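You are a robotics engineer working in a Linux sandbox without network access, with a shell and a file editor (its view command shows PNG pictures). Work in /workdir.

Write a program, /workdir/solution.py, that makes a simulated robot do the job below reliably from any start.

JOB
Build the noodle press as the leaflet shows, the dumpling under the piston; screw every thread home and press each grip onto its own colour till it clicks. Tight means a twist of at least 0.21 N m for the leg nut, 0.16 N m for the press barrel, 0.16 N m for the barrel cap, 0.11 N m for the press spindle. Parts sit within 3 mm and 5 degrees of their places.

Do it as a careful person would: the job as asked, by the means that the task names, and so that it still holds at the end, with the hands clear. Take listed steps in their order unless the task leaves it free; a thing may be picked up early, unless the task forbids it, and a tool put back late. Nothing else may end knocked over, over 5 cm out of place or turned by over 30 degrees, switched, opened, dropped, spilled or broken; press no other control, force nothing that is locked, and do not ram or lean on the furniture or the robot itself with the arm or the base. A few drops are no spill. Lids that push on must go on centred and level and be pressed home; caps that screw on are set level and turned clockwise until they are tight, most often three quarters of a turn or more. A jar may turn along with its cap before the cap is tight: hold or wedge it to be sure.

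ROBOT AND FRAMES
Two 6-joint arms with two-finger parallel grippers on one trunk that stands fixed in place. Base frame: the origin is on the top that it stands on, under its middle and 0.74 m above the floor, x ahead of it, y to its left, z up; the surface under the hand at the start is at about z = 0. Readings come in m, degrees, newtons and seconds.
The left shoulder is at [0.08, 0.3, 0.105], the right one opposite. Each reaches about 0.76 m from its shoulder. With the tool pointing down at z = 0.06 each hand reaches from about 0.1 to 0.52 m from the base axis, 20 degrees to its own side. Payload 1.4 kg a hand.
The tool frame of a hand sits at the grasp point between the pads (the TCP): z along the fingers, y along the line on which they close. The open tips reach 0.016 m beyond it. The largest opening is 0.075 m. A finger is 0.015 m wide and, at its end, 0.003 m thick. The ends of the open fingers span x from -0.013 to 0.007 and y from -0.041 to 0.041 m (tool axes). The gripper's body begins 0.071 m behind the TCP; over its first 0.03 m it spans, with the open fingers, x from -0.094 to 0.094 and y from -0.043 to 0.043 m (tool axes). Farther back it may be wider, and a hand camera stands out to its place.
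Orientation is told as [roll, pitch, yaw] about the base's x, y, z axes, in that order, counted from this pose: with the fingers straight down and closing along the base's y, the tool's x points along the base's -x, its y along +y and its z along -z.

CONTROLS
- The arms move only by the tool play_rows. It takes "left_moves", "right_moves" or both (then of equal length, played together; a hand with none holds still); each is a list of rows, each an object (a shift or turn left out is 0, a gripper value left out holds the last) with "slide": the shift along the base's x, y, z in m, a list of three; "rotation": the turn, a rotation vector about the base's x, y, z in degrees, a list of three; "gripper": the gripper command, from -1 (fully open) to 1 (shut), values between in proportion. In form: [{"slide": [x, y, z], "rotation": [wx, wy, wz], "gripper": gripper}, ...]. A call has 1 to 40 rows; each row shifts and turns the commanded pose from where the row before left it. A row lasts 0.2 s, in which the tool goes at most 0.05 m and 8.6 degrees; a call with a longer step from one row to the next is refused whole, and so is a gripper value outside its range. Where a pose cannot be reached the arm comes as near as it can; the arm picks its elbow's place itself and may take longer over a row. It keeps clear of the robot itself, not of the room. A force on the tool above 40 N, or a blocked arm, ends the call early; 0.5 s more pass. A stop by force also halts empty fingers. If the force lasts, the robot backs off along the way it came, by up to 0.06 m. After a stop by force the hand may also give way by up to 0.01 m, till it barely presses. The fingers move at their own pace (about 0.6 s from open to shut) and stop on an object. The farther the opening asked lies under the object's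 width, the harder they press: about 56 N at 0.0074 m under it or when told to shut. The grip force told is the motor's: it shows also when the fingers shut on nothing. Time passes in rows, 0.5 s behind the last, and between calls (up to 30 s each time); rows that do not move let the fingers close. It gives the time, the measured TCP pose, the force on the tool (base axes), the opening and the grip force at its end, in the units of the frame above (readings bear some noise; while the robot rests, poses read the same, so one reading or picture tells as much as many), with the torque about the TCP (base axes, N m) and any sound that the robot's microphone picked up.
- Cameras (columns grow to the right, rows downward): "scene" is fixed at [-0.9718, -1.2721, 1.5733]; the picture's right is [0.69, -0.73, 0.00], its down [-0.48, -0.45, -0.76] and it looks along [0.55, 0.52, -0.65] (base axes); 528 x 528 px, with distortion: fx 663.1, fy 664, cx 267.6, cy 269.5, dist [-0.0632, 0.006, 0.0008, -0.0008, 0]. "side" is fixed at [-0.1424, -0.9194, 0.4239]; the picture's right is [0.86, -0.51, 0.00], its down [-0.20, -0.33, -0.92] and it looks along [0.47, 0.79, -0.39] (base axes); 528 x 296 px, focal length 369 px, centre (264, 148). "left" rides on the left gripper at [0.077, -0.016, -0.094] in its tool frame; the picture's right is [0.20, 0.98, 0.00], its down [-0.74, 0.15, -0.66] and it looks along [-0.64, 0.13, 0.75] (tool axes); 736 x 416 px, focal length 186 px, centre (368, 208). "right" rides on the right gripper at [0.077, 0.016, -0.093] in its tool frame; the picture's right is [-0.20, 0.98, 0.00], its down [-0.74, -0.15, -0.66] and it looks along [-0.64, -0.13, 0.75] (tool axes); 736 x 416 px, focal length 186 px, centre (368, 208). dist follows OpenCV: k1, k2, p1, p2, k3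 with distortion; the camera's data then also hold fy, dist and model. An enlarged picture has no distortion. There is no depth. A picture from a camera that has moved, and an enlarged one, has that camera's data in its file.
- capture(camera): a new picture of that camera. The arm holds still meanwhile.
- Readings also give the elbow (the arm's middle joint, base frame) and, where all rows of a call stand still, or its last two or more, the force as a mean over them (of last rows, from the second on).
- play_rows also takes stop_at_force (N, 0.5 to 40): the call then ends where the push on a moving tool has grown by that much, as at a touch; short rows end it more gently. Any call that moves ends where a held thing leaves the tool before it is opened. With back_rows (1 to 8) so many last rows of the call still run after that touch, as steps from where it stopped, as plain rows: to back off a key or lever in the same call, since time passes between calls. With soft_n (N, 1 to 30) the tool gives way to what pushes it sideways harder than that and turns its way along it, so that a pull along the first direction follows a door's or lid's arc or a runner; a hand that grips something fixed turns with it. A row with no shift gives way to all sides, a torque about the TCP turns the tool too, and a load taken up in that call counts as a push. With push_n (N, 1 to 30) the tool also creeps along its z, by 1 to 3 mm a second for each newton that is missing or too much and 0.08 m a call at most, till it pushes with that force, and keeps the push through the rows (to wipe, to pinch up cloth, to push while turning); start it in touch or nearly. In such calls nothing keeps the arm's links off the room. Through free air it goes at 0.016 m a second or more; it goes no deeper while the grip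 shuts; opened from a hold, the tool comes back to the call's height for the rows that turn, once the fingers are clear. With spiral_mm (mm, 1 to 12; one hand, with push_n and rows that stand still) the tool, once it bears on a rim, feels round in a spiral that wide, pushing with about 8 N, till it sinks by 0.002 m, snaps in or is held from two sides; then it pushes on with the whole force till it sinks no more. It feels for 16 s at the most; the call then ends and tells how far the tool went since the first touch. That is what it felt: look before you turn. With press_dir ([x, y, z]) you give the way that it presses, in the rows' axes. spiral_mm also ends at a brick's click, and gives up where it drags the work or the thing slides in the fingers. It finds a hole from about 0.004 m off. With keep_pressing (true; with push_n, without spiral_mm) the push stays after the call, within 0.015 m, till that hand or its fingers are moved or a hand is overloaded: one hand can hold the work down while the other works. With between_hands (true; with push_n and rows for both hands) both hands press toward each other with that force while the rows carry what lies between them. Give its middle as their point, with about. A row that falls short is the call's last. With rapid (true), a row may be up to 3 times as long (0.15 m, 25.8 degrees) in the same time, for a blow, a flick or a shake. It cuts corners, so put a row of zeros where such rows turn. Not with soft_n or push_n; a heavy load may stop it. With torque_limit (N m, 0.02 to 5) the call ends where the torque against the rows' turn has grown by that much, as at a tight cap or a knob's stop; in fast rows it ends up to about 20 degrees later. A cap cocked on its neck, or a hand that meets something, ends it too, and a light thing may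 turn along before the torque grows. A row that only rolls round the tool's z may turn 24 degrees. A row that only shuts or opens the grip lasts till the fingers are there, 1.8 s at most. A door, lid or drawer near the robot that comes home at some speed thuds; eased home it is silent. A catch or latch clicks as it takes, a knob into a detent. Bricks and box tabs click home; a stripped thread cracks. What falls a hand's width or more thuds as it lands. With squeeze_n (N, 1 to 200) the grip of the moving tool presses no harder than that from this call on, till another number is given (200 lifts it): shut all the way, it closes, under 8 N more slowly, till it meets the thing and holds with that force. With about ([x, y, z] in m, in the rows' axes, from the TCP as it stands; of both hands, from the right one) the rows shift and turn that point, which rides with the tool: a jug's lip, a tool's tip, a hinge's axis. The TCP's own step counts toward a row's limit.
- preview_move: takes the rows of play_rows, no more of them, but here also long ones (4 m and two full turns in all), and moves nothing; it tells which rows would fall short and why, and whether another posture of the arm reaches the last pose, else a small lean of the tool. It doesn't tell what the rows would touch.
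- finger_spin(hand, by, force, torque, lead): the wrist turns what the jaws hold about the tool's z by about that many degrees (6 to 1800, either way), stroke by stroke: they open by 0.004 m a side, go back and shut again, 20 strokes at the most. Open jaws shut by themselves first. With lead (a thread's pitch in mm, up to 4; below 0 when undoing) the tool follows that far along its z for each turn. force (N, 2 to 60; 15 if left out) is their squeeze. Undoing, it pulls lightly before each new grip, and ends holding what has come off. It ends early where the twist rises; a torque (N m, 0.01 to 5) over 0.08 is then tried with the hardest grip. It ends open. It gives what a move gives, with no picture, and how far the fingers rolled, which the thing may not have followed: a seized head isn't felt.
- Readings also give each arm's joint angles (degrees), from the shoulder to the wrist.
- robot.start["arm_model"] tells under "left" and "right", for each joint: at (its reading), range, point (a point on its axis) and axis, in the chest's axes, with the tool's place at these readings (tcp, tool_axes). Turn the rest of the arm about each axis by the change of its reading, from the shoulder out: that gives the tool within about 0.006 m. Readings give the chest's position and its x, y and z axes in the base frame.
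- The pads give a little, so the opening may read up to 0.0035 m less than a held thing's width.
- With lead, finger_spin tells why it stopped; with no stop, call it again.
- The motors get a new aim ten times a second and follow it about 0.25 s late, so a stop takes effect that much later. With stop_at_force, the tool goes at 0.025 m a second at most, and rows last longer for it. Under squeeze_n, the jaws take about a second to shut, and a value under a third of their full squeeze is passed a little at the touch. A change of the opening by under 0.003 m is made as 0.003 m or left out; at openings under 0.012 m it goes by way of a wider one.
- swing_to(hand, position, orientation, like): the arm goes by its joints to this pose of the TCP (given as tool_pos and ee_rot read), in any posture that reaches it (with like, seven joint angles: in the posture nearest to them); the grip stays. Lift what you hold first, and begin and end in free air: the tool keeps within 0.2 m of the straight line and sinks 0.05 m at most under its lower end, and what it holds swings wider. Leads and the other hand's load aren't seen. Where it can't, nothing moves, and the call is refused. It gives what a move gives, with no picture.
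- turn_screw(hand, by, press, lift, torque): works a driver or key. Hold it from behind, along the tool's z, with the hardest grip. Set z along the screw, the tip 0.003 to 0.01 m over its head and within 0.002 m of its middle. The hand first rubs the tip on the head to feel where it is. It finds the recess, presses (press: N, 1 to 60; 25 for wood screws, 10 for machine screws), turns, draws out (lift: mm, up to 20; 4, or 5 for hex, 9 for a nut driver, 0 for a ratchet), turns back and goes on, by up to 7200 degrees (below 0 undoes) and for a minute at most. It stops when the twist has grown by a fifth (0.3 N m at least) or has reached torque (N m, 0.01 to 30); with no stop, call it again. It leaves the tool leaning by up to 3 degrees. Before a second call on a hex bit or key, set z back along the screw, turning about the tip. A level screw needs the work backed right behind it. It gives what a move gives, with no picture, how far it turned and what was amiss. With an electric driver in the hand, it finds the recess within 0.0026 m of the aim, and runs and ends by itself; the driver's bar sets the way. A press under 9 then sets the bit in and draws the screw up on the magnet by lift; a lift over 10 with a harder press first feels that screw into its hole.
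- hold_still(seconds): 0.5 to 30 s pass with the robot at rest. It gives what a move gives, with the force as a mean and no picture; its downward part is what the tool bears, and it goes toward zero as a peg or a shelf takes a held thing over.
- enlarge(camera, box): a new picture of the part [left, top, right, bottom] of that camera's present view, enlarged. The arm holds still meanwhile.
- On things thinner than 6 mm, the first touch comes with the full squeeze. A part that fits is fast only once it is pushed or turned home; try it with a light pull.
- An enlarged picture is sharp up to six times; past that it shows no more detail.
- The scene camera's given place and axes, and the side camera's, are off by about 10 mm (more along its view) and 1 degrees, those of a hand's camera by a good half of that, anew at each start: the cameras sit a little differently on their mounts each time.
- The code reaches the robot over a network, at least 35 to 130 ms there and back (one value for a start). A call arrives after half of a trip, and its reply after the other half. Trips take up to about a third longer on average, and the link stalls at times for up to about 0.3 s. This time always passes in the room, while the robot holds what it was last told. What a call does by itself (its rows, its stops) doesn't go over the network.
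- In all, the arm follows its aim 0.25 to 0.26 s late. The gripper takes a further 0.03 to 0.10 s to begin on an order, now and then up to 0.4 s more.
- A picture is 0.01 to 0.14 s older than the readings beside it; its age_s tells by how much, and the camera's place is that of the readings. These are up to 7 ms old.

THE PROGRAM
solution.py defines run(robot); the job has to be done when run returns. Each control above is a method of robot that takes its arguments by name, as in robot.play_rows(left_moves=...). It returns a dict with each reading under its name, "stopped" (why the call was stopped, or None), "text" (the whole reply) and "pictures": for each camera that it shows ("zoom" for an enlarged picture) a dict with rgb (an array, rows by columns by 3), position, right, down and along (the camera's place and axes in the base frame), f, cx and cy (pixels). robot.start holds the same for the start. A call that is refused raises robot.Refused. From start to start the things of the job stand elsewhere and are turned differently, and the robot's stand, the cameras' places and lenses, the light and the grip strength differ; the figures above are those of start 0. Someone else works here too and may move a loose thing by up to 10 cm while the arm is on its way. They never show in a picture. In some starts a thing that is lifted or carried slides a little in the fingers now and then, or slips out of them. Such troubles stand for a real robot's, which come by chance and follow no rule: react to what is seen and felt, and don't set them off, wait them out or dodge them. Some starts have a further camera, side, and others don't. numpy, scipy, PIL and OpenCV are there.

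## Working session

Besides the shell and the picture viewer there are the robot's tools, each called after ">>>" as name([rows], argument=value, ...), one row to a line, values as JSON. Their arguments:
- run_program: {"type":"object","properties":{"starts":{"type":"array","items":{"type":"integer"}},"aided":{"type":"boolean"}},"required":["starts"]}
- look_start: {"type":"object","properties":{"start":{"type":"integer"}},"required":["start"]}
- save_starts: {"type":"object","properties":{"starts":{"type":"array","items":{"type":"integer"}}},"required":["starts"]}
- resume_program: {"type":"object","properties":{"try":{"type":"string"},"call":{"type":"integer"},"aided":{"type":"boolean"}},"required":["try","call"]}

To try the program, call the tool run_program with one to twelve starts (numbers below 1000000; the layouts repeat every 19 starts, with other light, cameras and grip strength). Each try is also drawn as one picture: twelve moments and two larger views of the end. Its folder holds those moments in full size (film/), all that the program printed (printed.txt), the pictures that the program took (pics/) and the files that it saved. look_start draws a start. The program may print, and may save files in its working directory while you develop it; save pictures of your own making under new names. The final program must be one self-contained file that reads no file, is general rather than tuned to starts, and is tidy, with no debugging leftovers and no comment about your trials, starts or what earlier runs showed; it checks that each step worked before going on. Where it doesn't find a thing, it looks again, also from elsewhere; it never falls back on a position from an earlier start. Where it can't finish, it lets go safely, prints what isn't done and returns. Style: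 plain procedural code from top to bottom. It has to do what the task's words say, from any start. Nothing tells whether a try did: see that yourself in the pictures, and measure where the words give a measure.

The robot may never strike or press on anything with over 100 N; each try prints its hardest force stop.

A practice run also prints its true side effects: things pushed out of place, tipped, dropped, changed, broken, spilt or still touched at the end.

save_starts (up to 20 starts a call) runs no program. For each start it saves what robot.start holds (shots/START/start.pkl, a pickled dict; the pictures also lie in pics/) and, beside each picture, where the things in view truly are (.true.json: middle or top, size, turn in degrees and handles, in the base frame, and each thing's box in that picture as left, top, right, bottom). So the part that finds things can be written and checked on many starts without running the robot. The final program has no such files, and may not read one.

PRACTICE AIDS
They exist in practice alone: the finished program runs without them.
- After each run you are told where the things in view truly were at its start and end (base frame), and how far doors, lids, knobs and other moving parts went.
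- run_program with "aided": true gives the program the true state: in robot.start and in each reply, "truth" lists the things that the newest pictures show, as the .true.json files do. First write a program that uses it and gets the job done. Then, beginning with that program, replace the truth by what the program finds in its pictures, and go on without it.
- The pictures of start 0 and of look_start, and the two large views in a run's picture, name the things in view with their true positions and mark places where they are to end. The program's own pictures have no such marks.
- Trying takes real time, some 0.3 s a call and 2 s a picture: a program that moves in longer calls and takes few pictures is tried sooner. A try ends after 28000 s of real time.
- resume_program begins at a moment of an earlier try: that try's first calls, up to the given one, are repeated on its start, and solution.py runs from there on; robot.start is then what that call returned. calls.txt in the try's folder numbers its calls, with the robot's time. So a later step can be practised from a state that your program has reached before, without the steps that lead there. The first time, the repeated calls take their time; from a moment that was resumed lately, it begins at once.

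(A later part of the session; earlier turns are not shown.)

View /workdir/runs/002_start0/pics/001_zoom.png

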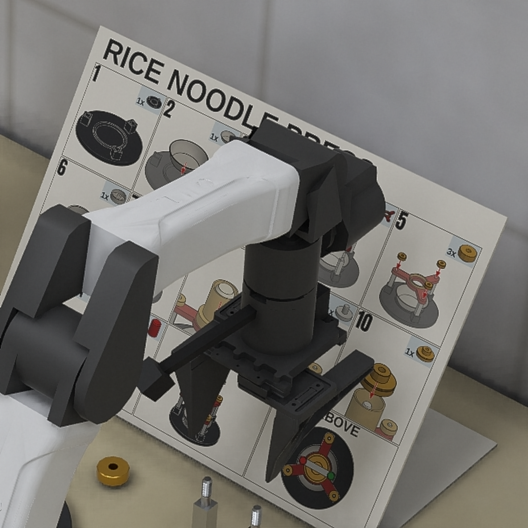

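View /workdir/runs/002_start0/pics/002_zoom.png

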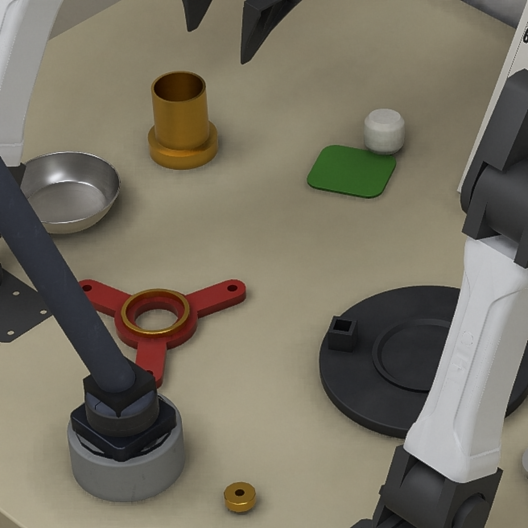

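View /workdir/runs/002_start0/pics/003_zoom.png

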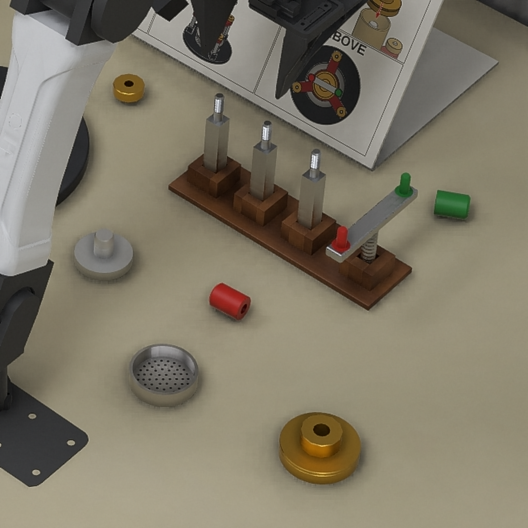

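View /workdir/runs/002_start0/pics/006_zoom.png

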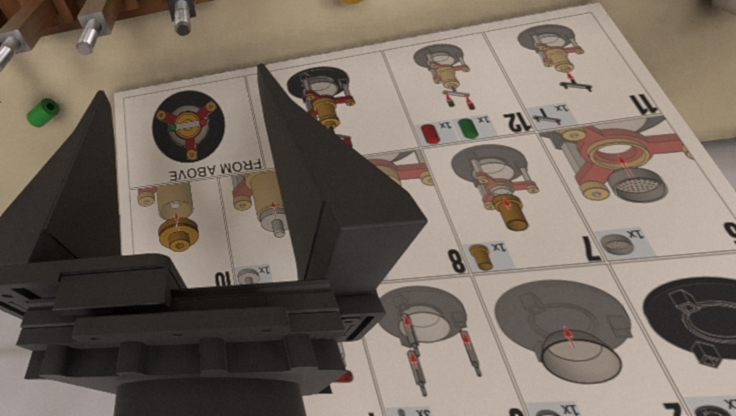

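View /workdir/runs/002_start0/film.png

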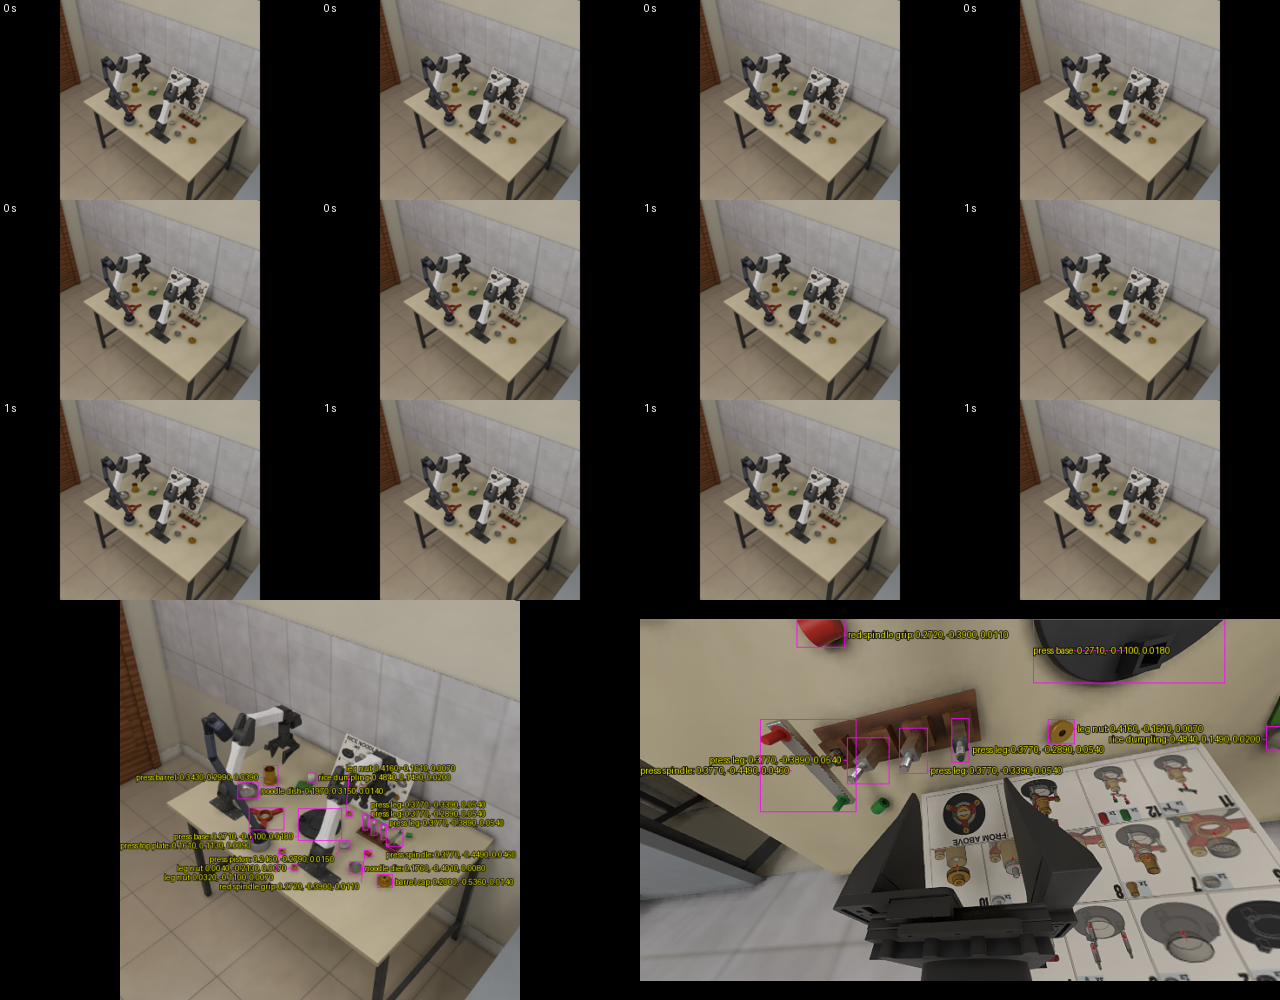

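```bash
cd /workdir; cat > /tmp/lay.py <<'EOF'
import json,glob,pickle
import numpy as np
from PIL import Image, ImageDraw
for s in range(19):
    th={}
    for f in glob.glob(f'shots/{s}/pics/*.true.json'):
        for t in json.load(open(f))['things']:
            th[(t['name'],tuple(t['centre']))]=t
    st=pickle.load(open(f'shots/{s}/start.pkl','rb'))
    print('---',s,list(st['pictures']),st['left_tool_pos'],st['right_tool_pos'], st['pictures']['scene']['position'], st['pictures']['scene']['f'], st['pictures']['scene']['rgb'].shape, st['pictures']['left']['f'])
    for k in sorted(th):
        t=th[k]; print('  ',t['name'],t['centre'],t['size'],t['yaw'],t['tilt'],{a:b for a,b in t.items() if a not in('name','centre','size','yaw','tilt','box','foot_top_z')} or '')
EOF
python3 /tmp/lay.py | head -150
python3 - <<'EOF'
from PIL import Image
W=Image.new('RGB',(528*4,528*3))
for s in range(12):
    W.paste(Image.open(f'/workdir/shots/{s}/pics/000_scene.png').convert('RGB'),((s%4)*528,(s//4)*528))
W.save('/workdir/pics/all1.png')
EOF
```

```text
--- 0 ['scene', 'right', 'left', 'side'] [0.3995, 0.2966, 0.1158] [0.399, -0.2965, 0.1306] [-0.9718 -1.2721  1.5733] 663.1 (528, 528, 3) 186.0
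   barrel cap [0.2, -0.536, 0.014] [0.062, 0.062, 0.027] -172.0 0 
   leg nut [0.004, -0.213, 0.007] [0.028, 0.028, 0.014] 132.0 0 
   leg nut [0.032, -0.11, 0.007] [0.028, 0.028, 0.014] -141.0 0 
   leg nut [0.416, -0.161, 0.007] [0.028, 0.028, 0.014] 70.0 0 
   noodle die [0.176, -0.401, 0.008] [0.054, 0.054, 0.015] -166.0 0 
   noodle dish [0.197, 0.315, 0.014] [0.113, 0.11, 0.029] 89.0 0 
   press barrel [0.343, 0.299, 0.039] [0.072, 0.072, 0.078] 100.0 0 
   press base [0.271, -0.11, 0.018] [0.2, 0.2, 0.036] -90.0 0 
   press leg [0.377, -0.389, 0.054] [0.014, 0.014, 0.096] -90.0 0 
   press leg [0.377, -0.339, 0.054] [0.014, 0.014, 0.096] -90.0 0 
   press leg [0.377, -0.289, 0.054] [0.014, 0.014, 0.096] -90.0 0 
   press piston [0.246, -0.279, 0.015] [0.048, 0.048, 0.03] -157.0 0 
   press spindle [0.377, -0.449, 0.046] [0.104, 0.016, 0.079] 0.0 0 
   press top plate [0.161, 0.113, 0.009] [0.164, 0.146, 0.017] -107.0 0 
   red spindle grip [0.272, -0.39, 0.011] [0.021, 0.021, 0.028] -85.0 90 
   rice dumpling [0.484, 0.149, 0.02] [0.042, 0.042, 0.036] 95.0 8 
--- 1 ['scene', 'right', 'left', 'side'] [0.3999, 0.2965, 0.1302] [0.3993, -0.297, 0.1309] [-0.3871  1.1285  0.8667] 663.1 (528, 528, 3) 186.0
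   barrel cap [0.102, 0.003, 0.014] [0.062, 0.062, 0.027] 93.0 0 
   leg nut [0.183, -0.036, 0.007] [0.028, 0.028, 0.014] 163.0 0 
   leg nut [0.302, 0.04, 0.007] [0.028, 0.028, 0.014] -86.0 0 
   leg nut [0.405, -0.14, 0.007] [0.028, 0.028, 0.014] 93.0 0 
   noodle die [0.152, 0.097, 0.008] [0.054, 0.054, 0.015] 25.0 0 
   noodle dish [0.086, 0.532, 0.014] [0.113, 0.11, 0.029] 18.0 0 
   press barrel [0.322, 0.705, 0.039] [0.072, 0.072, 0.078] -150.0 0 
   press base [0.33, 0.227, 0.018] [0.2, 0.2, 0.036] -90.0 0 
   press leg [0.466, -0.018, 0.054] [0.014, 0.014, 0.096] -106.0 0 
   press leg [0.48, 0.03, 0.054] [0.014, 0.014, 0.096] -106.0 0 
   press leg [0.493, 0.078, 0.054] [0.014, 0.014, 0.096] -106.0 0 
   press piston [0.252, -0.169, 0.015] [0.048, 0.048, 0.03] -20.0 0 
   press spindle [0.449, -0.076, 0.046] [0.104, 0.016, 0.079] -16.0 0 
   press top plate [0.398, 0.486, 0.009] [0.164, 0.146, 0.017] -20.0 0 
   red spindle grip [0.237, 0.378, 0.011] [0.021, 0.021, 0.028] -88.0 90 
   rice dumpling [0.482, 0.177, 0.018] [0.042, 0.042, 0.036] -75.0 0 
--- 2 ['scene', 'right', 'left', 'side'] [0.3992, 0.296, 0.1148] [0.3991, -0.2968, 0.1304] [-0.216   0.5488  0.8584] 494.3 (528, 528, 3) 186.0
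   barrel cap [0.306, -0.463, 0.014] [0.062, 0.062, 0.027] -24.0 0 
   leg nut [0.164, -0.274, 0.007] [0.028, 0.028, 0.014] -24.0 0 
   leg nut [0.343, -0.241, 0.007] [0.028, 0.028, 0.014] -87.0 0 
   leg nut [0.428, -0.44, 0.007] [0.028, 0.028, 0.014] -16.0 0 
   noodle die [0.441, 0.003, 0.008] [0.054, 0.054, 0.015] 168.0 0 
   noodle dish [0.168, 0.456, 0.014] [0.113, 0.11, 0.029] -174.0 0 
   press barrel [0.332, 0.402, 0.039] [0.072, 0.072, 0.078] 110.0 0 
   press base [0.188, -0.054, 0.018] [0.2, 0.2, 0.036] 107.0 0 
   press leg [0.411, -0.177, 0.054] [0.014, 0.014, 0.096] -81.0 0 
   press leg [0.419, -0.226, 0.054] [0.014, 0.014, 0.096] -81.0 0 
   press leg [0.427, -0.276, 0.054] [0.014, 0.014, 0.096] -81.0 0 
   press piston [0.155, -0.424, 0.015] [0.048, 0.048, 0.03] -28.0 0 
   press spindle [0.437, -0.335, 0.046] [0.104, 0.016, 0.079] 9.0 0 
   press top plate [0.255, 0.209, 0.009] [0.164, 0.146, 0.017] 97.0 0 
   red spindle grip [0.254, -0.279, 0.011] [0.021, 0.021, 0.028] 138.0 90 
   rice dumpling [0.516, 0.412, 0.018] [0.042, 0.042, 0.036] 87.0 0 
--- 3 ['scene', 'right', 'left', 'side'] [0.3993, 0.297, 0.1299] [0.1571, -0.5365, 0.1305] [-0.1424  0.4496  1.2528] 647.5 (528, 528, 3) 186.0
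   barrel cap [0.479, -0.651, 0.014] [0.062, 0.062, 0.027] -177.0 0 
   leg nut [0.148, -0.2, 0.007] [0.028, 0.028, 0.014] 99.0 0 
   leg nut [0.222, -0.563, 0.007] [0.028, 0.028, 0.014] 158.0 0 
   leg nut [0.519, -0.354, 0.007] [0.028, 0.028, 0.014] 122.0 0 
   noodle die [0.159, -0.435, 0.008] [0.054, 0.054, 0.015] -107.0 0 
   noodle dish [0.22, 0.23, 0.014] [0.113, 0.11, 0.029] 76.0 0 
   press barrel [0.462, 0.187, 0.039] [0.072, 0.072, 0.078] 35.0 0 
   press base [0.344, -0.236, 0.018] [0.2, 0.2, 0.036] -89.0 0 
   press leg [0.445, -0.4, 0.054] [0.014, 0.014, 0.096] -89.0 0 
   press leg [0.446, -0.45, 0.054] [0.014, 0.014, 0.096] -89.0 0 
   press leg [0.447, -0.5, 0.054] [0.014, 0.014, 0.096] -89.0 0 
   press piston [0.306, -0.444, 0.015] [0.048, 0.048, 0.03] 9.0 0 
   press spindle [0.449, -0.56, 0.046] [0.104, 0.016, 0.079] 1.0 0 
   press top plate [0.247, 0.005, 0.009] [0.164, 0.146, 0.017] 31.0 0 
   red spindle grip [0.636, -0.511, 0.011] [0.021, 0.021, 0.028] -79.0 90 
   rice dumpling [0.468, -0.027, 0.021] [0.042, 0.042, 0.036] -27.0 10 
--- 4 ['scene', 'right', 'left', 'side'] [0.399, 0.2966, 0.1303] [0.157, -0.537, 0.1305] [-0.0973  0.6228  0.832 ] 543.5 (528, 528, 3) 186.0
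   barrel cap [0.311, -0.65, 0.014] [0.062, 0.062, 0.027] -116.0 0 
   leg nut [0.155, -0.544, 0.007] [0.028, 0.028, 0.014] 112.0 0 
   leg nut [0.165, -0.158, 0.007] [0.028, 0.028, 0.014] -106.0 0 
   leg nut [0.244, -0.34, 0.007] [0.028, 0.028, 0.014] -13.0 0 
   noodle die [0.176, -0.429, 0.008] [0.054, 0.054, 0.015] -28.0 0 
   noodle dish [0.337, 0.381, 0.014] [0.113, 0.11, 0.029] 35.0 0 
   press barrel [0.564, 0.189, 0.039] [0.072, 0.072, 0.078] 46.0 0 
   press base [0.341, -0.137, 0.018] [0.2, 0.2, 0.036] -85.0 0 
   press leg [0.424, -0.405, 0.054] [0.014, 0.014, 0.096] -94.0 0 
   press leg [0.427, -0.355, 0.054] [0.014, 0.014, 0.096] -94.0 0 
   press leg [0.43, -0.305, 0.054] [0.014, 0.014, 0.096] -94.0 0 
   press piston [0.167, -0.337, 0.015] [0.048, 0.048, 0.03] -21.0 0 
   press spindle [0.42, -0.465, 0.046] [0.104, 0.016, 0.079] -4.0 0 
   press top plate [0.286, 0.081, 0.009] [0.164, 0.146, 0.017] 95.0 0 
   red spindle grip [0.526, -0.526, 0.011] [0.021, 0.021, 0.028] -40.0 90 
   rice dumpling [0.55, 0.286, 0.018] [0.042, 0.042, 0.036] -144.0 0 
--- 5 ['scene', 'right', 'left', 'side'] [0.3994, 0.2965, 0.119] [0.1775, -0.5294, 0.1306] [ 0.3902 -0.9671  0.6292] 494.0 (528, 528, 3) 186.0
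   barrel cap [0.497, -0.378, 0.014] [0.062, 0.062, 0.027] -124.0 0 
   leg nut [0.321, -0.322, 0.007] [0.028, 0.028, 0.014] 72.0 0 
   leg nut [0.475, -0.583, 0.007] [0.028, 0.028, 0.014] -58.0 0 
   leg nut [0.482, -0.201, 0.007] [0.028, 0.028, 0.014] -42.0 0 
   noodle die [0.483, -0.108, 0.008] [0.054, 0.054, 0.015] 168.0 0 
   noodle dish [0.41, 0.27, 0.014] [0.113, 0.11, 0.029] 161.0 0 
   press barrel [0.589, 0.18, 0.039] [0.072, 0.072, 0.078] 101.0 0 
   press base [0.318, -0.158, 0.018] [0.2, 0.2, 0.036] -94.0 0 
   press leg [0.399, -0.459, 0.054] [0.014, 0.014, 0.096] -92.0 0 
   press leg [0.402, -0.409, 0.054] [0.014, 0.014, 0.096] -92.0 0 
   press leg [0.404, -0.359, 0.054] [0.014, 0.014, 0.096] -92.0 0 
   press piston [0.274, -0.422, 0.015] [0.048, 0.048, 0.03] -62.0 0 
   press spindle [0.397, -0.519, 0.046] [0.104, 0.016, 0.079] -2.0 0 
   press top plate [0.329, 0.099, 0.009] [0.164, 0.146, 0.017] -171.0 0 
   red spindle grip [0.142, -0.155, 0.011] [0.021, 0.021, 0.028] -94.0 90 
   rice dumpling [0.473, 0.008, 0.018] [0.042, 0.042, 0.036] -119.0 0 
--- 6 ['scene', 'right', 'left', 'side'] [0.3996, 0.2963, 0.13] [0.3993, -0.297, 0.1305] [-0.4395 -0.7109  1.5063] 663.1 (528, 528, 3) 186.0
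   barrel cap [0.306, -0.13, 0.014] [0.062, 0.062, 0.027] -172.0 0 
   leg nut [0.298, -0.245, 0.007] [0.028, 0.028, 0.014] -127.0 0 
   leg nut [0.379, -0.349, 0.007] [0.028, 0.028, 0.014] 6.0 0 
   leg nut [0.496, 0.055, 0.007] [0.028, 0.028, 0.014] -172.0 0 
   noodle die [0.218, -0.394, 0.008] [0.054, 0.054, 0.015] -174.0 0 
   noodle dish [0.272, 0.449, 0.014] [0.113, 0.11, 0.029] 176.0 0 
   press barrel [0.419, 0.447, 0.039] [0.072, 0.072, 0.078] -114.0 0 
   press base [0.292, 0.064, 0.018] [0.2, 0.2, 0.036] -2.0 0 
   press leg [0.477, -0.213, 0.054] [0.014, 0.014, 0.096] -95.0 0 
   press leg [0.481, -0.163, 0.054] [0.014, 0.014, 0.096] -95.0 0 
   press leg [0.485, -0.113, 0.054] [0.014, 0.014, 0.096] -95.0 0 
   press piston [0.188, -0.164, 0.015] [0.048, 0.048, 0.03] 31.0 0 
   press spindle [0.473, -0.273, 0.046] [0.104, 0.016, 0.079] -5.0 0 
   press top plate [0.338, 0.281, 0.009] [0.164, 0.146, 0.017] -90.0 0 
   red spindle grip [0.081, -0.149, 0.011] [0.021, 0.021, 0.028] -158.0 90 
   rice dumpling [0.479, 0.143, 0.018] [0.042, 0.042, 0.036] 88.0 0 
--- 7 ['scene', 'right', 'left', 'side'] [0.3992, 0.2968, 0.1303] [0.3994, -0.2969, 0.1306] [-0.1004 -0.3984  0.8837] 465.9 (528, 528, 3) 186.0
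   barrel cap [0.367, -0.011, 0.014] [0.062, 0.062, 0.027] -23.0 0 
   leg nut [0.077, -0.047, 0.007] [0.028, 0.028, 0.014] 56.0 0 
   leg nut [0.178, 0.414, 0.007] [0.028, 0.028, 0.014] 17.0 0 
   leg nut [0.217, 0.074, 0.007] [0.028, 0.028, 0.014] -170.0 0 
   noodle die [0.495, 0.231, 0.008] [0.054, 0.054, 0.015] -6.0 0 
   noodle dish [0.265, 0.692, 0.014] [0.113, 0.11, 0.029] 65.0 0 
   press barrel [0.538, 0.637, 0.039] [0.072, 0.072, 0.078] -92.0 0 
   press base [0.319, 0.268, 0.018] [0.2, 0.2, 0.036] -88.0 0 
   press leg [0.465, 0.051, 0.054] [0.014, 0.014, 0.096] -77.0 0 
   press leg [0.476, 0.002, 0.054] [0.014, 0.014, 0.096] -77.0 0 
   press leg [0.487, -0.047, 0.054] [0.014, 0.014, 0.096] -77.0 0 
   press piston [0.161, 0.238, 0.015] [0.048, 0.048, 0.03] -66.0 0 
   press spindle [0.501, -0.105, 0.046] [0.104, 0.016, 0.079] 13.0 0 
   press top plate [0.327, 0.476, 0.009] [0.164, 0.146, 0.017] -94.0 0 
   red spindle grip [0.171, -0.228, 0.011] [0.021, 0.021, 0.028] -138.0 90 
   rice dumpling [0.422, 0.75, 0.018] [0.042, 0.042, 0.036] 80.0 0 
--- 8 ['scene', 'right', 'left', 'side'] [0.3996, 0.2964, 0.1145] [0.3996, -0.2971, 0.1306] [0.0679 0.8952 1.2289] 584.0 (528, 528, 3) 186.0
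   barrel cap [0.613, -0.283, 0.014] [0.062, 0.062, 0.027] 179.0 0 
   leg nut [0.251, -0.42, 0.007] [0.028, 0.028, 0.014] -34.0 0 
   leg nut [0.289, -0.362, 0.007] [0.028, 0.028, 0.014] 78.0 0 
   leg nut [0.39, 0.105, 0.007] [0.028, 0.028, 0.014] -152.0 0 
   noodle die [0.294, -0.248, 0.008] [0.054, 0.054, 0.015] 36.0 0 
   noodle dish [0.259, 0.495, 0.014] [0.113, 0.11, 0.029] 80.0 0 
   press barrel [0.611, 0.433, 0.039] [0.072, 0.072, 0.078] 106.0 0 
   press base [0.183, -0.01, 0.018] [0.2, 0.2, 0.036] -13.0 0 
   press leg [0.421, -0.155, 0.054] [0.014, 0.014, 0.096] -100.0 0 
   press leg [0.429, -0.106, 0.054] [0.014, 0.014, 0.096] -100.0 0 
   press leg [0.437, -0.056, 0.054] [0.014, 0.014, 0.096] -100.0 0 
   press piston [0.388, -0.388, 0.015] [0.048, 0.048, 0.03] 59.0 0 
   press spindle [0.411, -0.214, 0.046] [0.104, 0.016, 0.079] -10.0 0 
```

View /workdir/pics/all1.png

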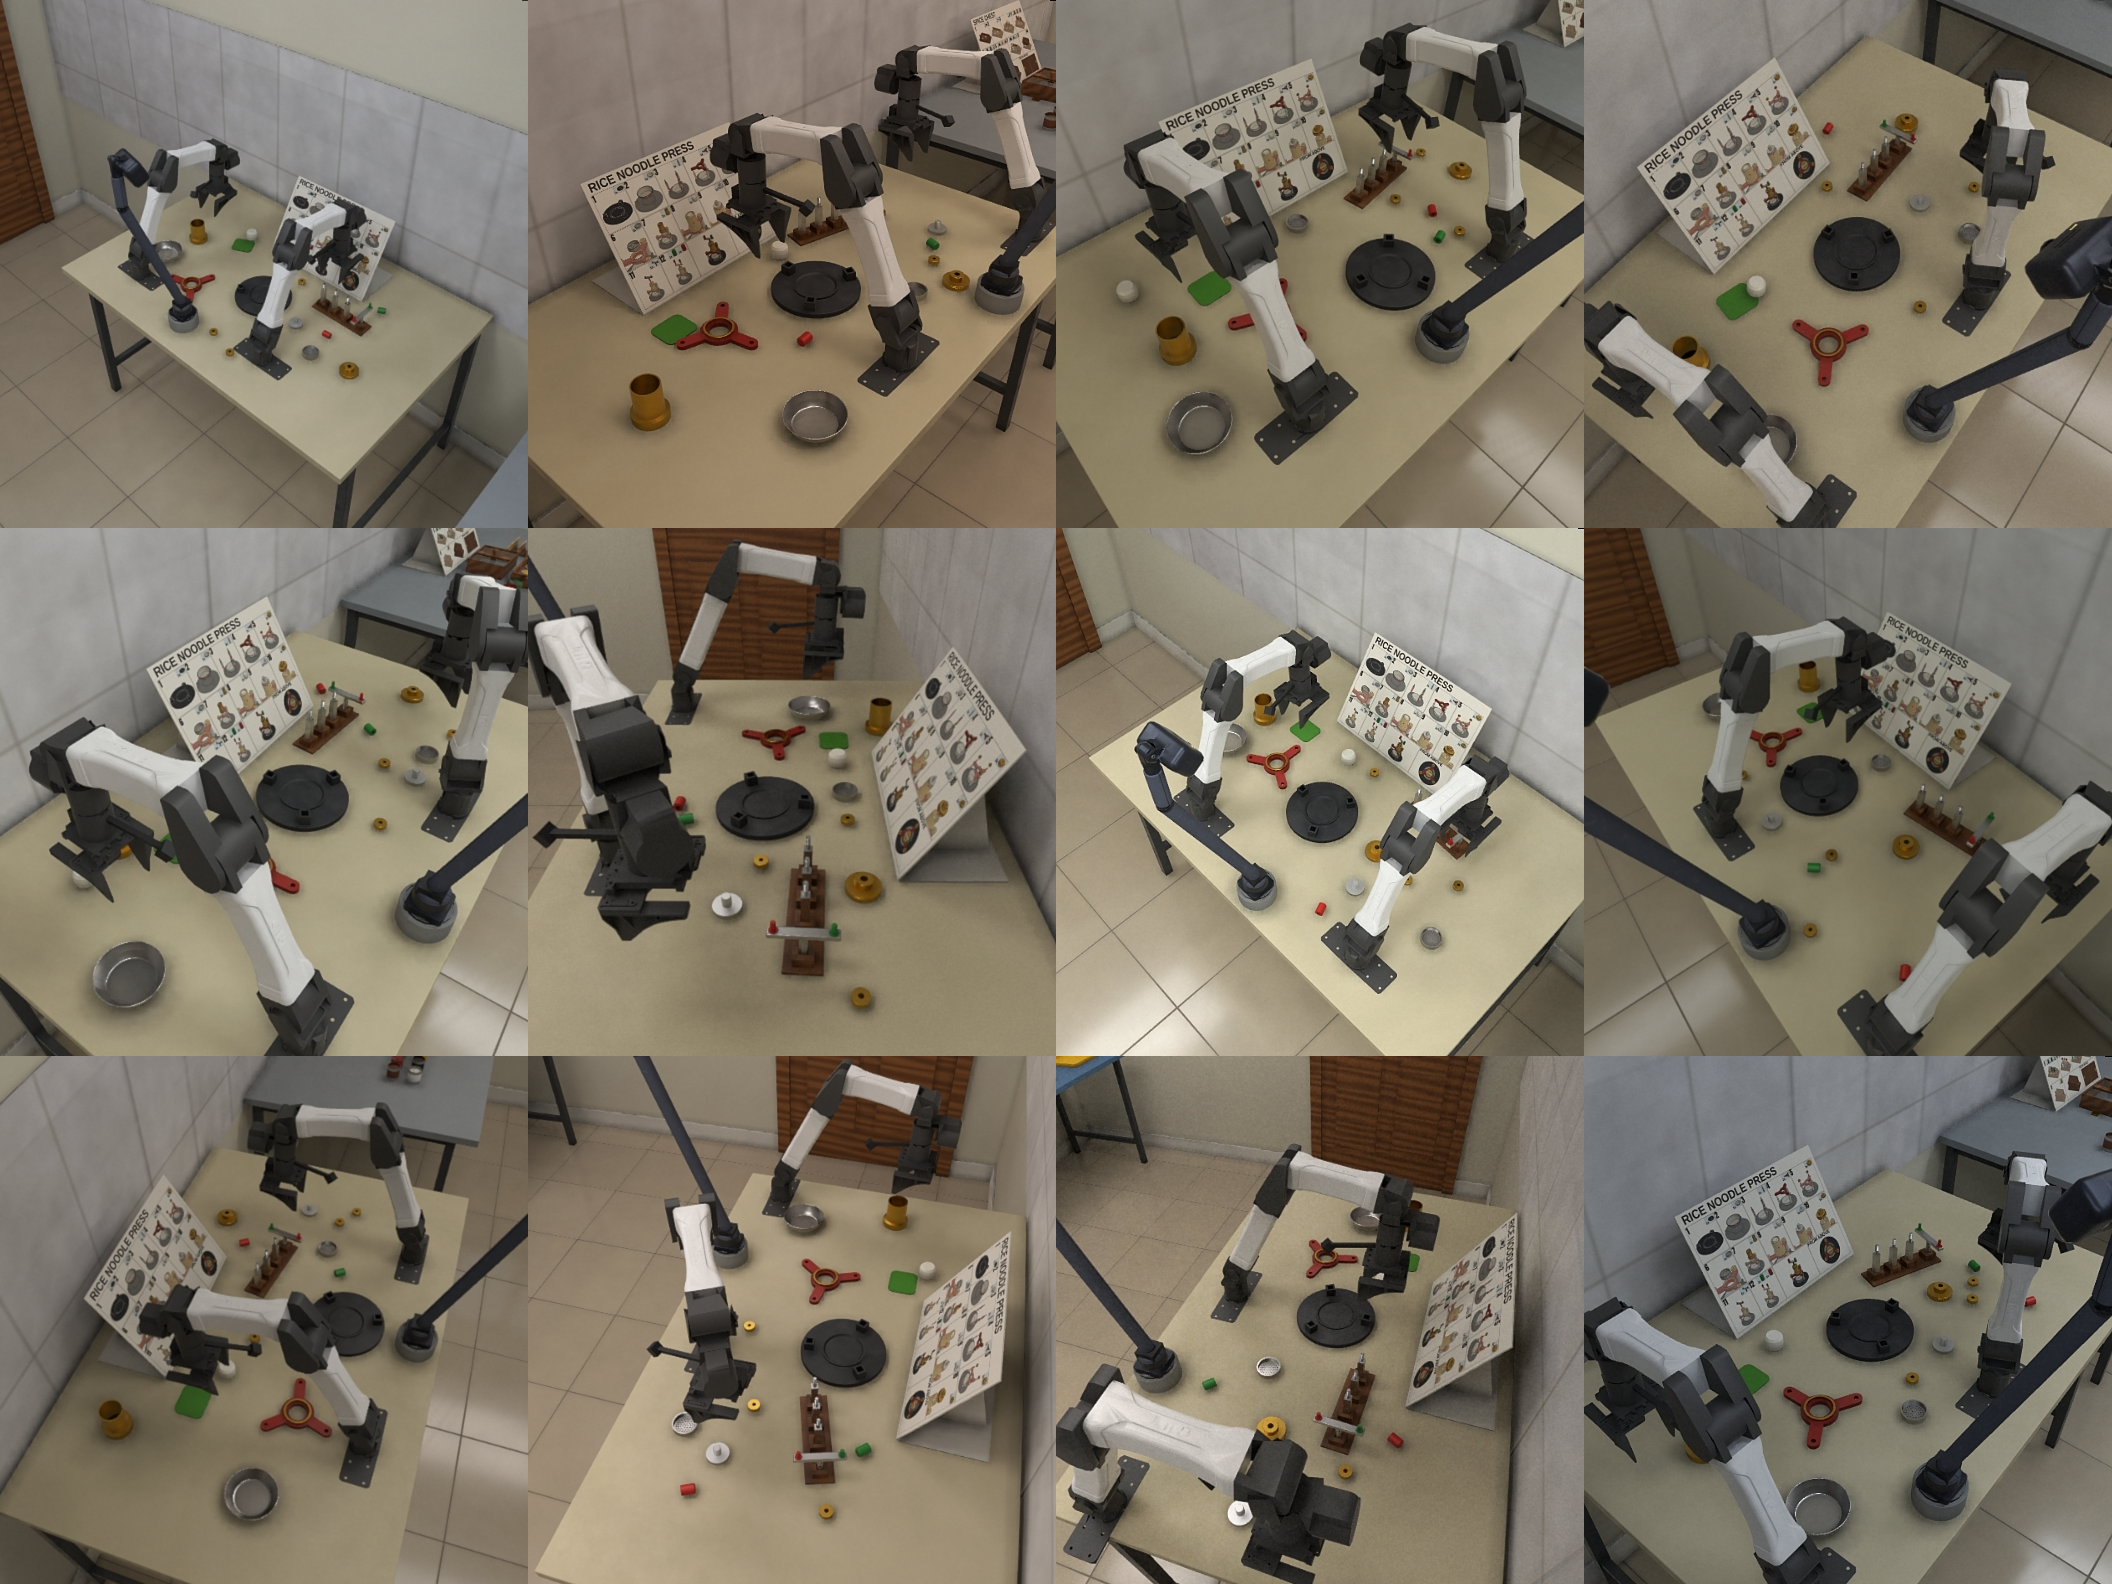

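```bash
cd /workdir; python3 /tmp/lay.py | tail -n +151
python3 - <<'EOF'
from PIL import Image
W=Image.new('RGB',(528*4,528*2))
for s in range(12,19):
    W.paste(Image.open(f'/workdir/shots/{s}/pics/000_scene.png').convert('RGB'),((s%4)*528,((s-12)//4)*528))
W.save('/workdir/pics/all2.png')
EOF
cat > solution.py <<'EOF'
import numpy as np
from PIL import Image
def run(robot):
    ims=[]
    for y in (85,150,215):
        row=[]
        for x in (85,145,205):
            r = robot.enlarge(camera='scene', box=[x,y,x+75,y+75])
    r = robot.enlarge(camera='scene', box=[85,85,285,285])
EOF
```

```text
   press top plate [0.23, 0.254, 0.009] [0.164, 0.146, 0.017] -168.0 0 
   red spindle grip [0.528, -0.198, 0.011] [0.021, 0.021, 0.028] 35.0 90 
   rice dumpling [0.421, 0.221, 0.018] [0.042, 0.042, 0.036] 17.0 0 
--- 9 ['scene', 'right', 'left', 'side'] [0.3986, 0.2969, 0.1201] [0.1574, -0.5366, 0.1317] [ 0.5035 -1.1449  1.0968] 602.6 (528, 528, 3) 186.0
   barrel cap [0.141, -0.387, 0.014] [0.062, 0.062, 0.027] -96.0 0 
   leg nut [0.133, -0.237, 0.007] [0.028, 0.028, 0.014] -26.0 0 
   leg nut [0.214, -0.453, 0.007] [0.028, 0.028, 0.014] -164.0 0 
   leg nut [0.421, -0.65, 0.007] [0.028, 0.028, 0.014] -172.0 0 
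   noodle die [0.088, -0.537, 0.008] [0.054, 0.054, 0.015] 22.0 0 
   noodle dish [0.158, 0.192, 0.014] [0.113, 0.11, 0.029] 90.0 0 
   press barrel [0.412, 0.262, 0.039] [0.072, 0.072, 0.078] 95.0 0 
   press base [0.369, -0.254, 0.018] [0.2, 0.2, 0.036] 98.0 0 
   press leg [0.339, -0.416, 0.054] [0.014, 0.014, 0.096] -72.0 0 
   press leg [0.354, -0.464, 0.054] [0.014, 0.014, 0.096] -72.0 0 
   press leg [0.37, -0.511, 0.054] [0.014, 0.014, 0.096] -72.0 0 
   press piston [0.178, -0.584, 0.015] [0.048, 0.048, 0.03] -113.0 0 
   press spindle [0.388, -0.568, 0.046] [0.104, 0.016, 0.079] 18.0 0 
   press top plate [0.291, -0.018, 0.009] [0.164, 0.146, 0.017] -67.0 0 
   red spindle grip [0.15, -0.676, 0.011] [0.021, 0.021, 0.028] -155.0 90 
   rice dumpling [0.526, 0.063, 0.018] [0.042, 0.042, 0.036] -63.0 0 
--- 10 ['scene', 'right', 'left', 'side'] [0.3999, 0.2966, 0.1302] [0.3998, -0.2966, 0.1307] [ 0.5382 -0.4765  0.8538] 466.2 (528, 528, 3) 186.0
   barrel cap [0.299, -0.06, 0.014] [0.062, 0.062, 0.027] 97.0 0 
   green spindle grip [0.124, 0.006, 0.011] [0.021, 0.021, 0.028] 46.0 90 
   leg nut [0.336, -0.137, 0.007] [0.028, 0.028, 0.014] 100.0 0 
   leg nut [0.471, -0.103, 0.007] [0.028, 0.028, 0.014] -20.0 0 
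   noodle die [0.235, 0.09, 0.008] [0.054, 0.054, 0.015] 77.0 0 
   noodle dish [0.32, 0.724, 0.014] [0.113, 0.11, 0.029] -78.0 0 
   press barrel [0.452, 0.749, 0.039] [0.072, 0.072, 0.078] 156.0 0 
   press base [0.337, 0.294, 0.018] [0.2, 0.2, 0.036] -94.0 0 
   press leg [0.44, 0.022, 0.054] [0.014, 0.014, 0.096] -92.0 0 
   press leg [0.442, 0.072, 0.054] [0.014, 0.014, 0.096] -92.0 0 
   press leg [0.444, 0.122, 0.054] [0.014, 0.014, 0.096] -92.0 0 
   press piston [0.308, -0.237, 0.015] [0.048, 0.048, 0.03] -94.0 0 
   press spindle [0.438, -0.038, 0.046] [0.104, 0.016, 0.079] -2.0 0 
   press top plate [0.264, 0.514, 0.009] [0.164, 0.146, 0.017] -75.0 0 
   red spindle grip [0.552, -0.008, 0.011] [0.021, 0.021, 0.028] 152.0 90 
   rice dumpling [0.425, 0.45, 0.018] [0.042, 0.042, 0.036] 50.0 0 
--- 11 ['scene', 'right', 'left', 'side'] [0.3991, 0.2969, 0.1289] [0.1577, -0.5367, 0.1319] [-0.2903  0.627   1.02  ] 661.2 (528, 528, 3) 186.0
   barrel cap [0.316, -0.484, 0.014] [0.062, 0.062, 0.027] -44.0 0 
   leg nut [0.201, -0.203, 0.007] [0.028, 0.028, 0.014] 9.0 0 
   leg nut [0.238, -0.51, 0.007] [0.028, 0.028, 0.014] -97.0 0 
   leg nut [0.272, -0.568, 0.007] [0.028, 0.028, 0.014] -146.0 0 
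   noodle die [0.146, -0.131, 0.008] [0.054, 0.054, 0.015] -150.0 0 
   noodle dish [0.146, 0.163, 0.014] [0.113, 0.11, 0.029] -179.0 0 
   press barrel [0.407, 0.195, 0.039] [0.072, 0.072, 0.078] 148.0 0 
   press base [0.365, -0.27, 0.018] [0.2, 0.2, 0.036] 178.0 0 
   press leg [0.44, -0.528, 0.054] [0.014, 0.014, 0.096] -110.0 0 
   press leg [0.457, -0.48, 0.054] [0.014, 0.014, 0.096] -110.0 0 
   press leg [0.474, -0.433, 0.054] [0.014, 0.014, 0.096] -110.0 0 
   press piston [0.207, -0.332, 0.015] [0.048, 0.048, 0.03] 112.0 0 
   press spindle [0.42, -0.584, 0.046] [0.104, 0.016, 0.079] -20.0 0 
   press top plate [0.316, -0.014, 0.009] [0.164, 0.146, 0.017] -88.0 0 
   red spindle grip [0.127, -0.588, 0.011] [0.021, 0.021, 0.028] -117.0 90 
   rice dumpling [0.499, -0.094, 0.018] [0.042, 0.042, 0.036] 168.0 0 
--- 12 ['scene', 'right', 'left', 'side'] [0.3992, 0.2963, 0.1212] [0.1575, -0.5371, 0.1308] [-0.023   0.5251  0.8819] 497.4 (528, 528, 3) 186.0
   barrel cap [0.245, -0.535, 0.014] [0.062, 0.062, 0.027] -3.0 0 
   leg nut [0.164, -0.368, 0.007] [0.028, 0.028, 0.014] 41.0 0 
   leg nut [0.277, -0.351, 0.007] [0.028, 0.028, 0.014] 19.0 0 
   leg nut [0.486, -0.236, 0.007] [0.028, 0.028, 0.014] 120.0 0 
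   noodle die [0.354, -0.348, 0.008] [0.054, 0.054, 0.015] -176.0 0 
   noodle dish [0.297, 0.311, 0.014] [0.113, 0.11, 0.029] -51.0 0 
   press barrel [0.586, 0.145, 0.039] [0.072, 0.072, 0.078] 134.0 0 
   press base [0.31, -0.144, 0.018] [0.2, 0.2, 0.036] -88.0 0 
   press leg [0.468, -0.318, 0.054] [0.014, 0.014, 0.096] -88.0 0 
   press leg [0.469, -0.368, 0.054] [0.014, 0.014, 0.096] -88.0 0 
   press leg [0.47, -0.418, 0.054] [0.014, 0.014, 0.096] -88.0 0 
   press piston [0.332, -0.505, 0.015] [0.048, 0.048, 0.03] -124.0 0 
   press spindle [0.472, -0.478, 0.046] [0.104, 0.016, 0.079] 2.0 0 
   press top plate [0.325, 0.081, 0.009] [0.164, 0.146, 0.017] -104.0 0 
   red spindle grip [0.151, -0.173, 0.011] [0.021, 0.021, 0.028] -26.0 90 
   rice dumpling [0.496, -0.004, 0.018] [0.042, 0.042, 0.036] -130.0 0 
--- 13 ['scene', 'right', 'left', 'side'] [0.3995, 0.2971, 0.1339] [0.3999, -0.2966, 0.1338] [ 0.6153 -0.3025  0.9976] 492.1 (528, 528, 3) 186.0
   barrel cap [0.193, -0.284, 0.014] [0.062, 0.062, 0.027] -89.0 0 
   leg nut [0.193, 0.251, 0.007] [0.028, 0.028, 0.014] -65.0 0 
   leg nut [0.368, 0.0, 0.007] [0.028, 0.028, 0.014] -144.0 0 
   leg nut [0.461, -0.217, 0.007] [0.028, 0.028, 0.014] -82.0 0 
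   noodle die [0.197, 0.111, 0.008] [0.054, 0.054, 0.015] -75.0 0 
   noodle dish [0.098, 0.457, 0.014] [0.113, 0.11, 0.029] -113.0 0 
   press barrel [0.5, 0.609, 0.039] [0.072, 0.072, 0.078] 149.0 0 
   press base [0.41, 0.203, 0.018] [0.2, 0.2, 0.036] 2.0 0 
   press leg [0.46, -0.051, 0.054] [0.014, 0.014, 0.096] -108.0 0 
   press leg [0.476, -0.003, 0.054] [0.014, 0.014, 0.096] -108.0 0 
   press leg [0.492, 0.044, 0.054] [0.014, 0.014, 0.096] -108.0 0 
   press piston [0.281, -0.081, 0.015] [0.048, 0.048, 0.03] -49.0 0 
   press spindle [0.441, -0.107, 0.046] [0.104, 0.016, 0.079] -18.0 0 
   press top plate [0.345, 0.42, 0.009] [0.164, 0.146, 0.017] -90.0 0 
   red spindle grip [0.275, 0.123, 0.011] [0.021, 0.021, 0.028] -4.0 90 
   rice dumpling [0.315, 0.58, 0.018] [0.042, 0.042, 0.036] -165.0 0 
--- 14 ['scene', 'right', 'left', 'side'] [0.3996, 0.2961, 0.1303] [0.3989, -0.2966, 0.1312] [-0.1546 -0.2394  0.9454] 472.2 (528, 528, 3) 186.0
   barrel cap [0.327, -0.073, 0.014] [0.062, 0.062, 0.027] 85.0 0 
   leg nut [0.115, 0.189, 0.007] [0.028, 0.028, 0.014] 19.0 0 
   leg nut [0.317, 0.021, 0.007] [0.028, 0.028, 0.014] -70.0 0 
   leg nut [0.452, -0.153, 0.007] [0.028, 0.028, 0.014] 137.0 0 
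   noodle die [0.395, 0.405, 0.008] [0.054, 0.054, 0.015] 60.0 0 
   noodle dish [0.161, 0.674, 0.014] [0.113, 0.11, 0.029] 13.0 0 
   press barrel [0.475, 0.727, 0.039] [0.072, 0.072, 0.078] 42.0 0 
   press base [0.327, 0.242, 0.018] [0.2, 0.2, 0.036] -84.0 0 
   press leg [0.446, -0.014, 0.054] [0.014, 0.014, 0.096] -90.0 0 
   press leg [0.446, 0.036, 0.054] [0.014, 0.014, 0.096] -90.0 0 
   press leg [0.446, 0.086, 0.054] [0.014, 0.014, 0.096] -90.0 0 
   press piston [0.225, -0.108, 0.015] [0.048, 0.048, 0.03] 59.0 0 
   press spindle [0.445, -0.074, 0.046] [0.104, 0.016, 0.079] 0.0 0 
   press top plate [0.141, 0.483, 0.009] [0.164, 0.146, 0.017] 27.0 0 
   red spindle grip [0.246, -0.19, 0.011] [0.021, 0.021, 0.028] 147.0 90 
   rice dumpling [0.589, 0.523, 0.018] [0.042, 0.042, 0.036] 105.0 0 
--- 15 ['scene', 'right', 'left', 'side'] [0.3999, 0.2968, 0.1109] [0.3997, -0.2968, 0.1307] [0.0193 1.308  0.8691] 663.1 (528, 528, 3) 186.0
   barrel cap [0.069, -0.126, 0.014] [0.062, 0.062, 0.027] -13.0 0 
   green spindle grip [0.117, 0.003, 0.011] [0.021, 0.021, 0.028] 35.0 90 
   leg nut [0.287, 0.053, 0.007] [0.028, 0.028, 0.014] 158.0 0 
   leg nut [0.47, 0.231, 0.007] [0.028, 0.028, 0.014] -160.0 0 
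   noodle die [0.341, -0.018, 0.008] [0.054, 0.054, 0.015] 161.0 0 
   noodle dish [0.171, 0.58, 0.014] [0.113, 0.11, 0.029] -158.0 0 
   press barrel [0.424, 0.656, 0.039] [0.072, 0.072, 0.078] 137.0 0 
   press base [0.335, 0.25, 0.018] [0.2, 0.2, 0.036] -90.0 0 
   press leg [0.487, 0.092, 0.054] [0.014, 0.014, 0.096] -89.0 0 
   press leg [0.488, 0.042, 0.054] [0.014, 0.014, 0.096] -89.0 0 
   press leg [0.489, -0.008, 0.054] [0.014, 0.014, 0.096] -89.0 0 
   press piston [0.174, 0.179, 0.015] [0.048, 0.048, 0.03] -65.0 0 
   press spindle [0.491, -0.068, 0.046] [0.104, 0.016, 0.079] 1.0 0 
   press top plate [0.345, 0.47, 0.009] [0.164, 0.146, 0.017] -90.0 0 
   red spindle grip [0.331, -0.198, 0.011] [0.021, 0.021, 0.028] -123.0 90 
   rice dumpling [0.226, 0.403, 0.018] [0.042, 0.042, 0.036] -22.0 0 
--- 16 ['scene', 'right', 'left', 'side'] [0.399, 0.2963, 0.1303] [0.1572, -0.537, 0.1309] [-0.0646  0.3741  0.862 ] 518.8 (528, 528, 3) 186.0
   barrel cap [0.429, -0.684, 0.014] [0.062, 0.062, 0.027] 5.0 0 
   leg nut [0.167, -0.303, 0.007] [0.028, 0.028, 0.014] -76.0 0 
   leg nut [0.35, -0.584, 0.007] [0.028, 0.028, 0.014] -104.0 0 
   leg nut [0.506, -0.267, 0.007] [0.028, 0.028, 0.014] -43.0 0 
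   noodle die [0.261, -0.461, 0.008] [0.054, 0.054, 0.015] 72.0 0 
   noodle dish [0.279, 0.199, 0.014] [0.113, 0.11, 0.029] 140.0 0 
   press barrel [0.648, 0.05, 0.039] [0.072, 0.072, 0.078] 48.0 0 
   press base [0.338, -0.25, 0.018] [0.2, 0.2, 0.036] -87.0 0 
   press leg [0.459, -0.447, 0.054] [0.014, 0.014, 0.096] -86.0 0 
   press leg [0.463, -0.497, 0.054] [0.014, 0.014, 0.096] -86.0 0 
   press leg [0.467, -0.547, 0.054] [0.014, 0.014, 0.096] -86.0 0 
   press piston [0.126, -0.402, 0.015] [0.048, 0.048, 0.03] -60.0 0 
   press spindle [0.471, -0.607, 0.046] [0.104, 0.016, 0.079] 4.0 0 
   press top plate [0.328, -0.036, 0.009] [0.164, 0.146, 0.017] -80.0 0 
   red spindle grip [0.202, -0.699, 0.011] [0.021, 0.021, 0.028] -52.0 90 
   rice dumpling [0.119, -0.173, 0.018] [0.042, 0.042, 0.036] 42.0 0 
--- 17 ['scene', 'right', 'left', 'side'] [0.3992, 0.2969, 0.1302] [0.1569, -0.5367, 0.1307] [-0.0947 -1.0065  1.2115] 559.0 (528, 528, 3) 186.0
   barrel cap [0.275, -0.559, 0.014] [0.062, 0.062, 0.027] 166.0 0 
   leg nut [0.085, -0.527, 0.007] [0.028, 0.028, 0.014] 16.0 0 
   leg nut [0.382, -0.407, 0.007] [0.028, 0.028, 0.014] -114.0 0 
   leg nut [0.583, -0.562, 0.007] [0.028, 0.028, 0.014] -94.0 0 
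   noodle die [0.191, -0.39, 0.008] [0.054, 0.054, 0.015] -3.0 0 
   noodle dish [0.269, 0.228, 0.014] [0.113, 0.11, 0.029] 83.0 0 
   press barrel [0.54, 0.128, 0.039] [0.072, 0.072, 0.078] 21.0 0 
   press base [0.35, -0.228, 0.018] [0.2, 0.2, 0.036] -88.0 0 
   press leg [0.445, -0.525, 0.054] [0.014, 0.014, 0.096] -90.0 0 
   press leg [0.445, -0.475, 0.054] [0.014, 0.014, 0.096] -90.0 0 
   press leg [0.445, -0.425, 0.054] [0.014, 0.014, 0.096] -90.0 0 
   press piston [0.197, -0.724, 0.015] [0.048, 0.048, 0.03] 158.0 0 
   press spindle [0.445, -0.585, 0.046] [0.104, 0.016, 0.079] 0.0 0 
   press top plate [0.317, 0.017, 0.009] [0.164, 0.146, 0.017] -4.0 0 
   red spindle grip [0.312, -0.697, 0.011] [0.021, 0.021, 0.028] 109.0 90 
   rice dumpling [0.423, 0.222, 0.018] [0.042, 0.042, 0.036] 117.0 0 
--- 18 ['scene', 'right', 'left', 'side'] [0.3998, 0.2965, 0.1308] [0.3992, -0.2975, 0.1305] [-0.2265  0.9063  0.9833] 663.1 (528, 528, 3) 186.0
   barrel cap [0.114, -0.496, 0.014] [0.062, 0.062, 0.027] -118.0 0 
   leg nut [0.258, -0.274, 0.007] [0.028, 0.028, 0.014] 68.0 0 
   leg nut [0.267, -0.385, 0.007] [0.028, 0.028, 0.014] 166.0 0 
   leg nut [0.337, -0.402, 0.007] [0.028, 0.028, 0.014] -169.0 0 
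   noodle die [0.205, -0.521, 0.008] [0.054, 0.054, 0.015] 76.0 0 
   noodle dish [0.336, 0.39, 0.014] [0.113, 0.11, 0.029] -66.0 0 
   press barrel [0.523, 0.24, 0.039] [0.072, 0.072, 0.078] -21.0 0 
   press base [0.214, -0.101, 0.018] [0.2, 0.2, 0.036] 78.0 0 
   press leg [0.429, -0.281, 0.054] [0.014, 0.014, 0.096] -105.0 0 
   press leg [0.442, -0.233, 0.054] [0.014, 0.014, 0.096] -105.0 0 
   press leg [0.455, -0.185, 0.054] [0.014, 0.014, 0.096] -105.0 0 
   press piston [0.43, -0.473, 0.015] [0.048, 0.048, 0.03] -93.0 0 
   press spindle [0.413, -0.339, 0.046] [0.104, 0.016, 0.079] -15.0 0 
   press top plate [0.295, 0.12, 0.009] [0.164, 0.146, 0.017] -90.0 0 
   red spindle grip [0.264, -0.435, 0.011] [0.021, 0.021, 0.028] -73.0 90 
   rice dumpling [0.13, 0.089, 0.018] [0.042, 0.042, 0.036] 65.0 0 
```

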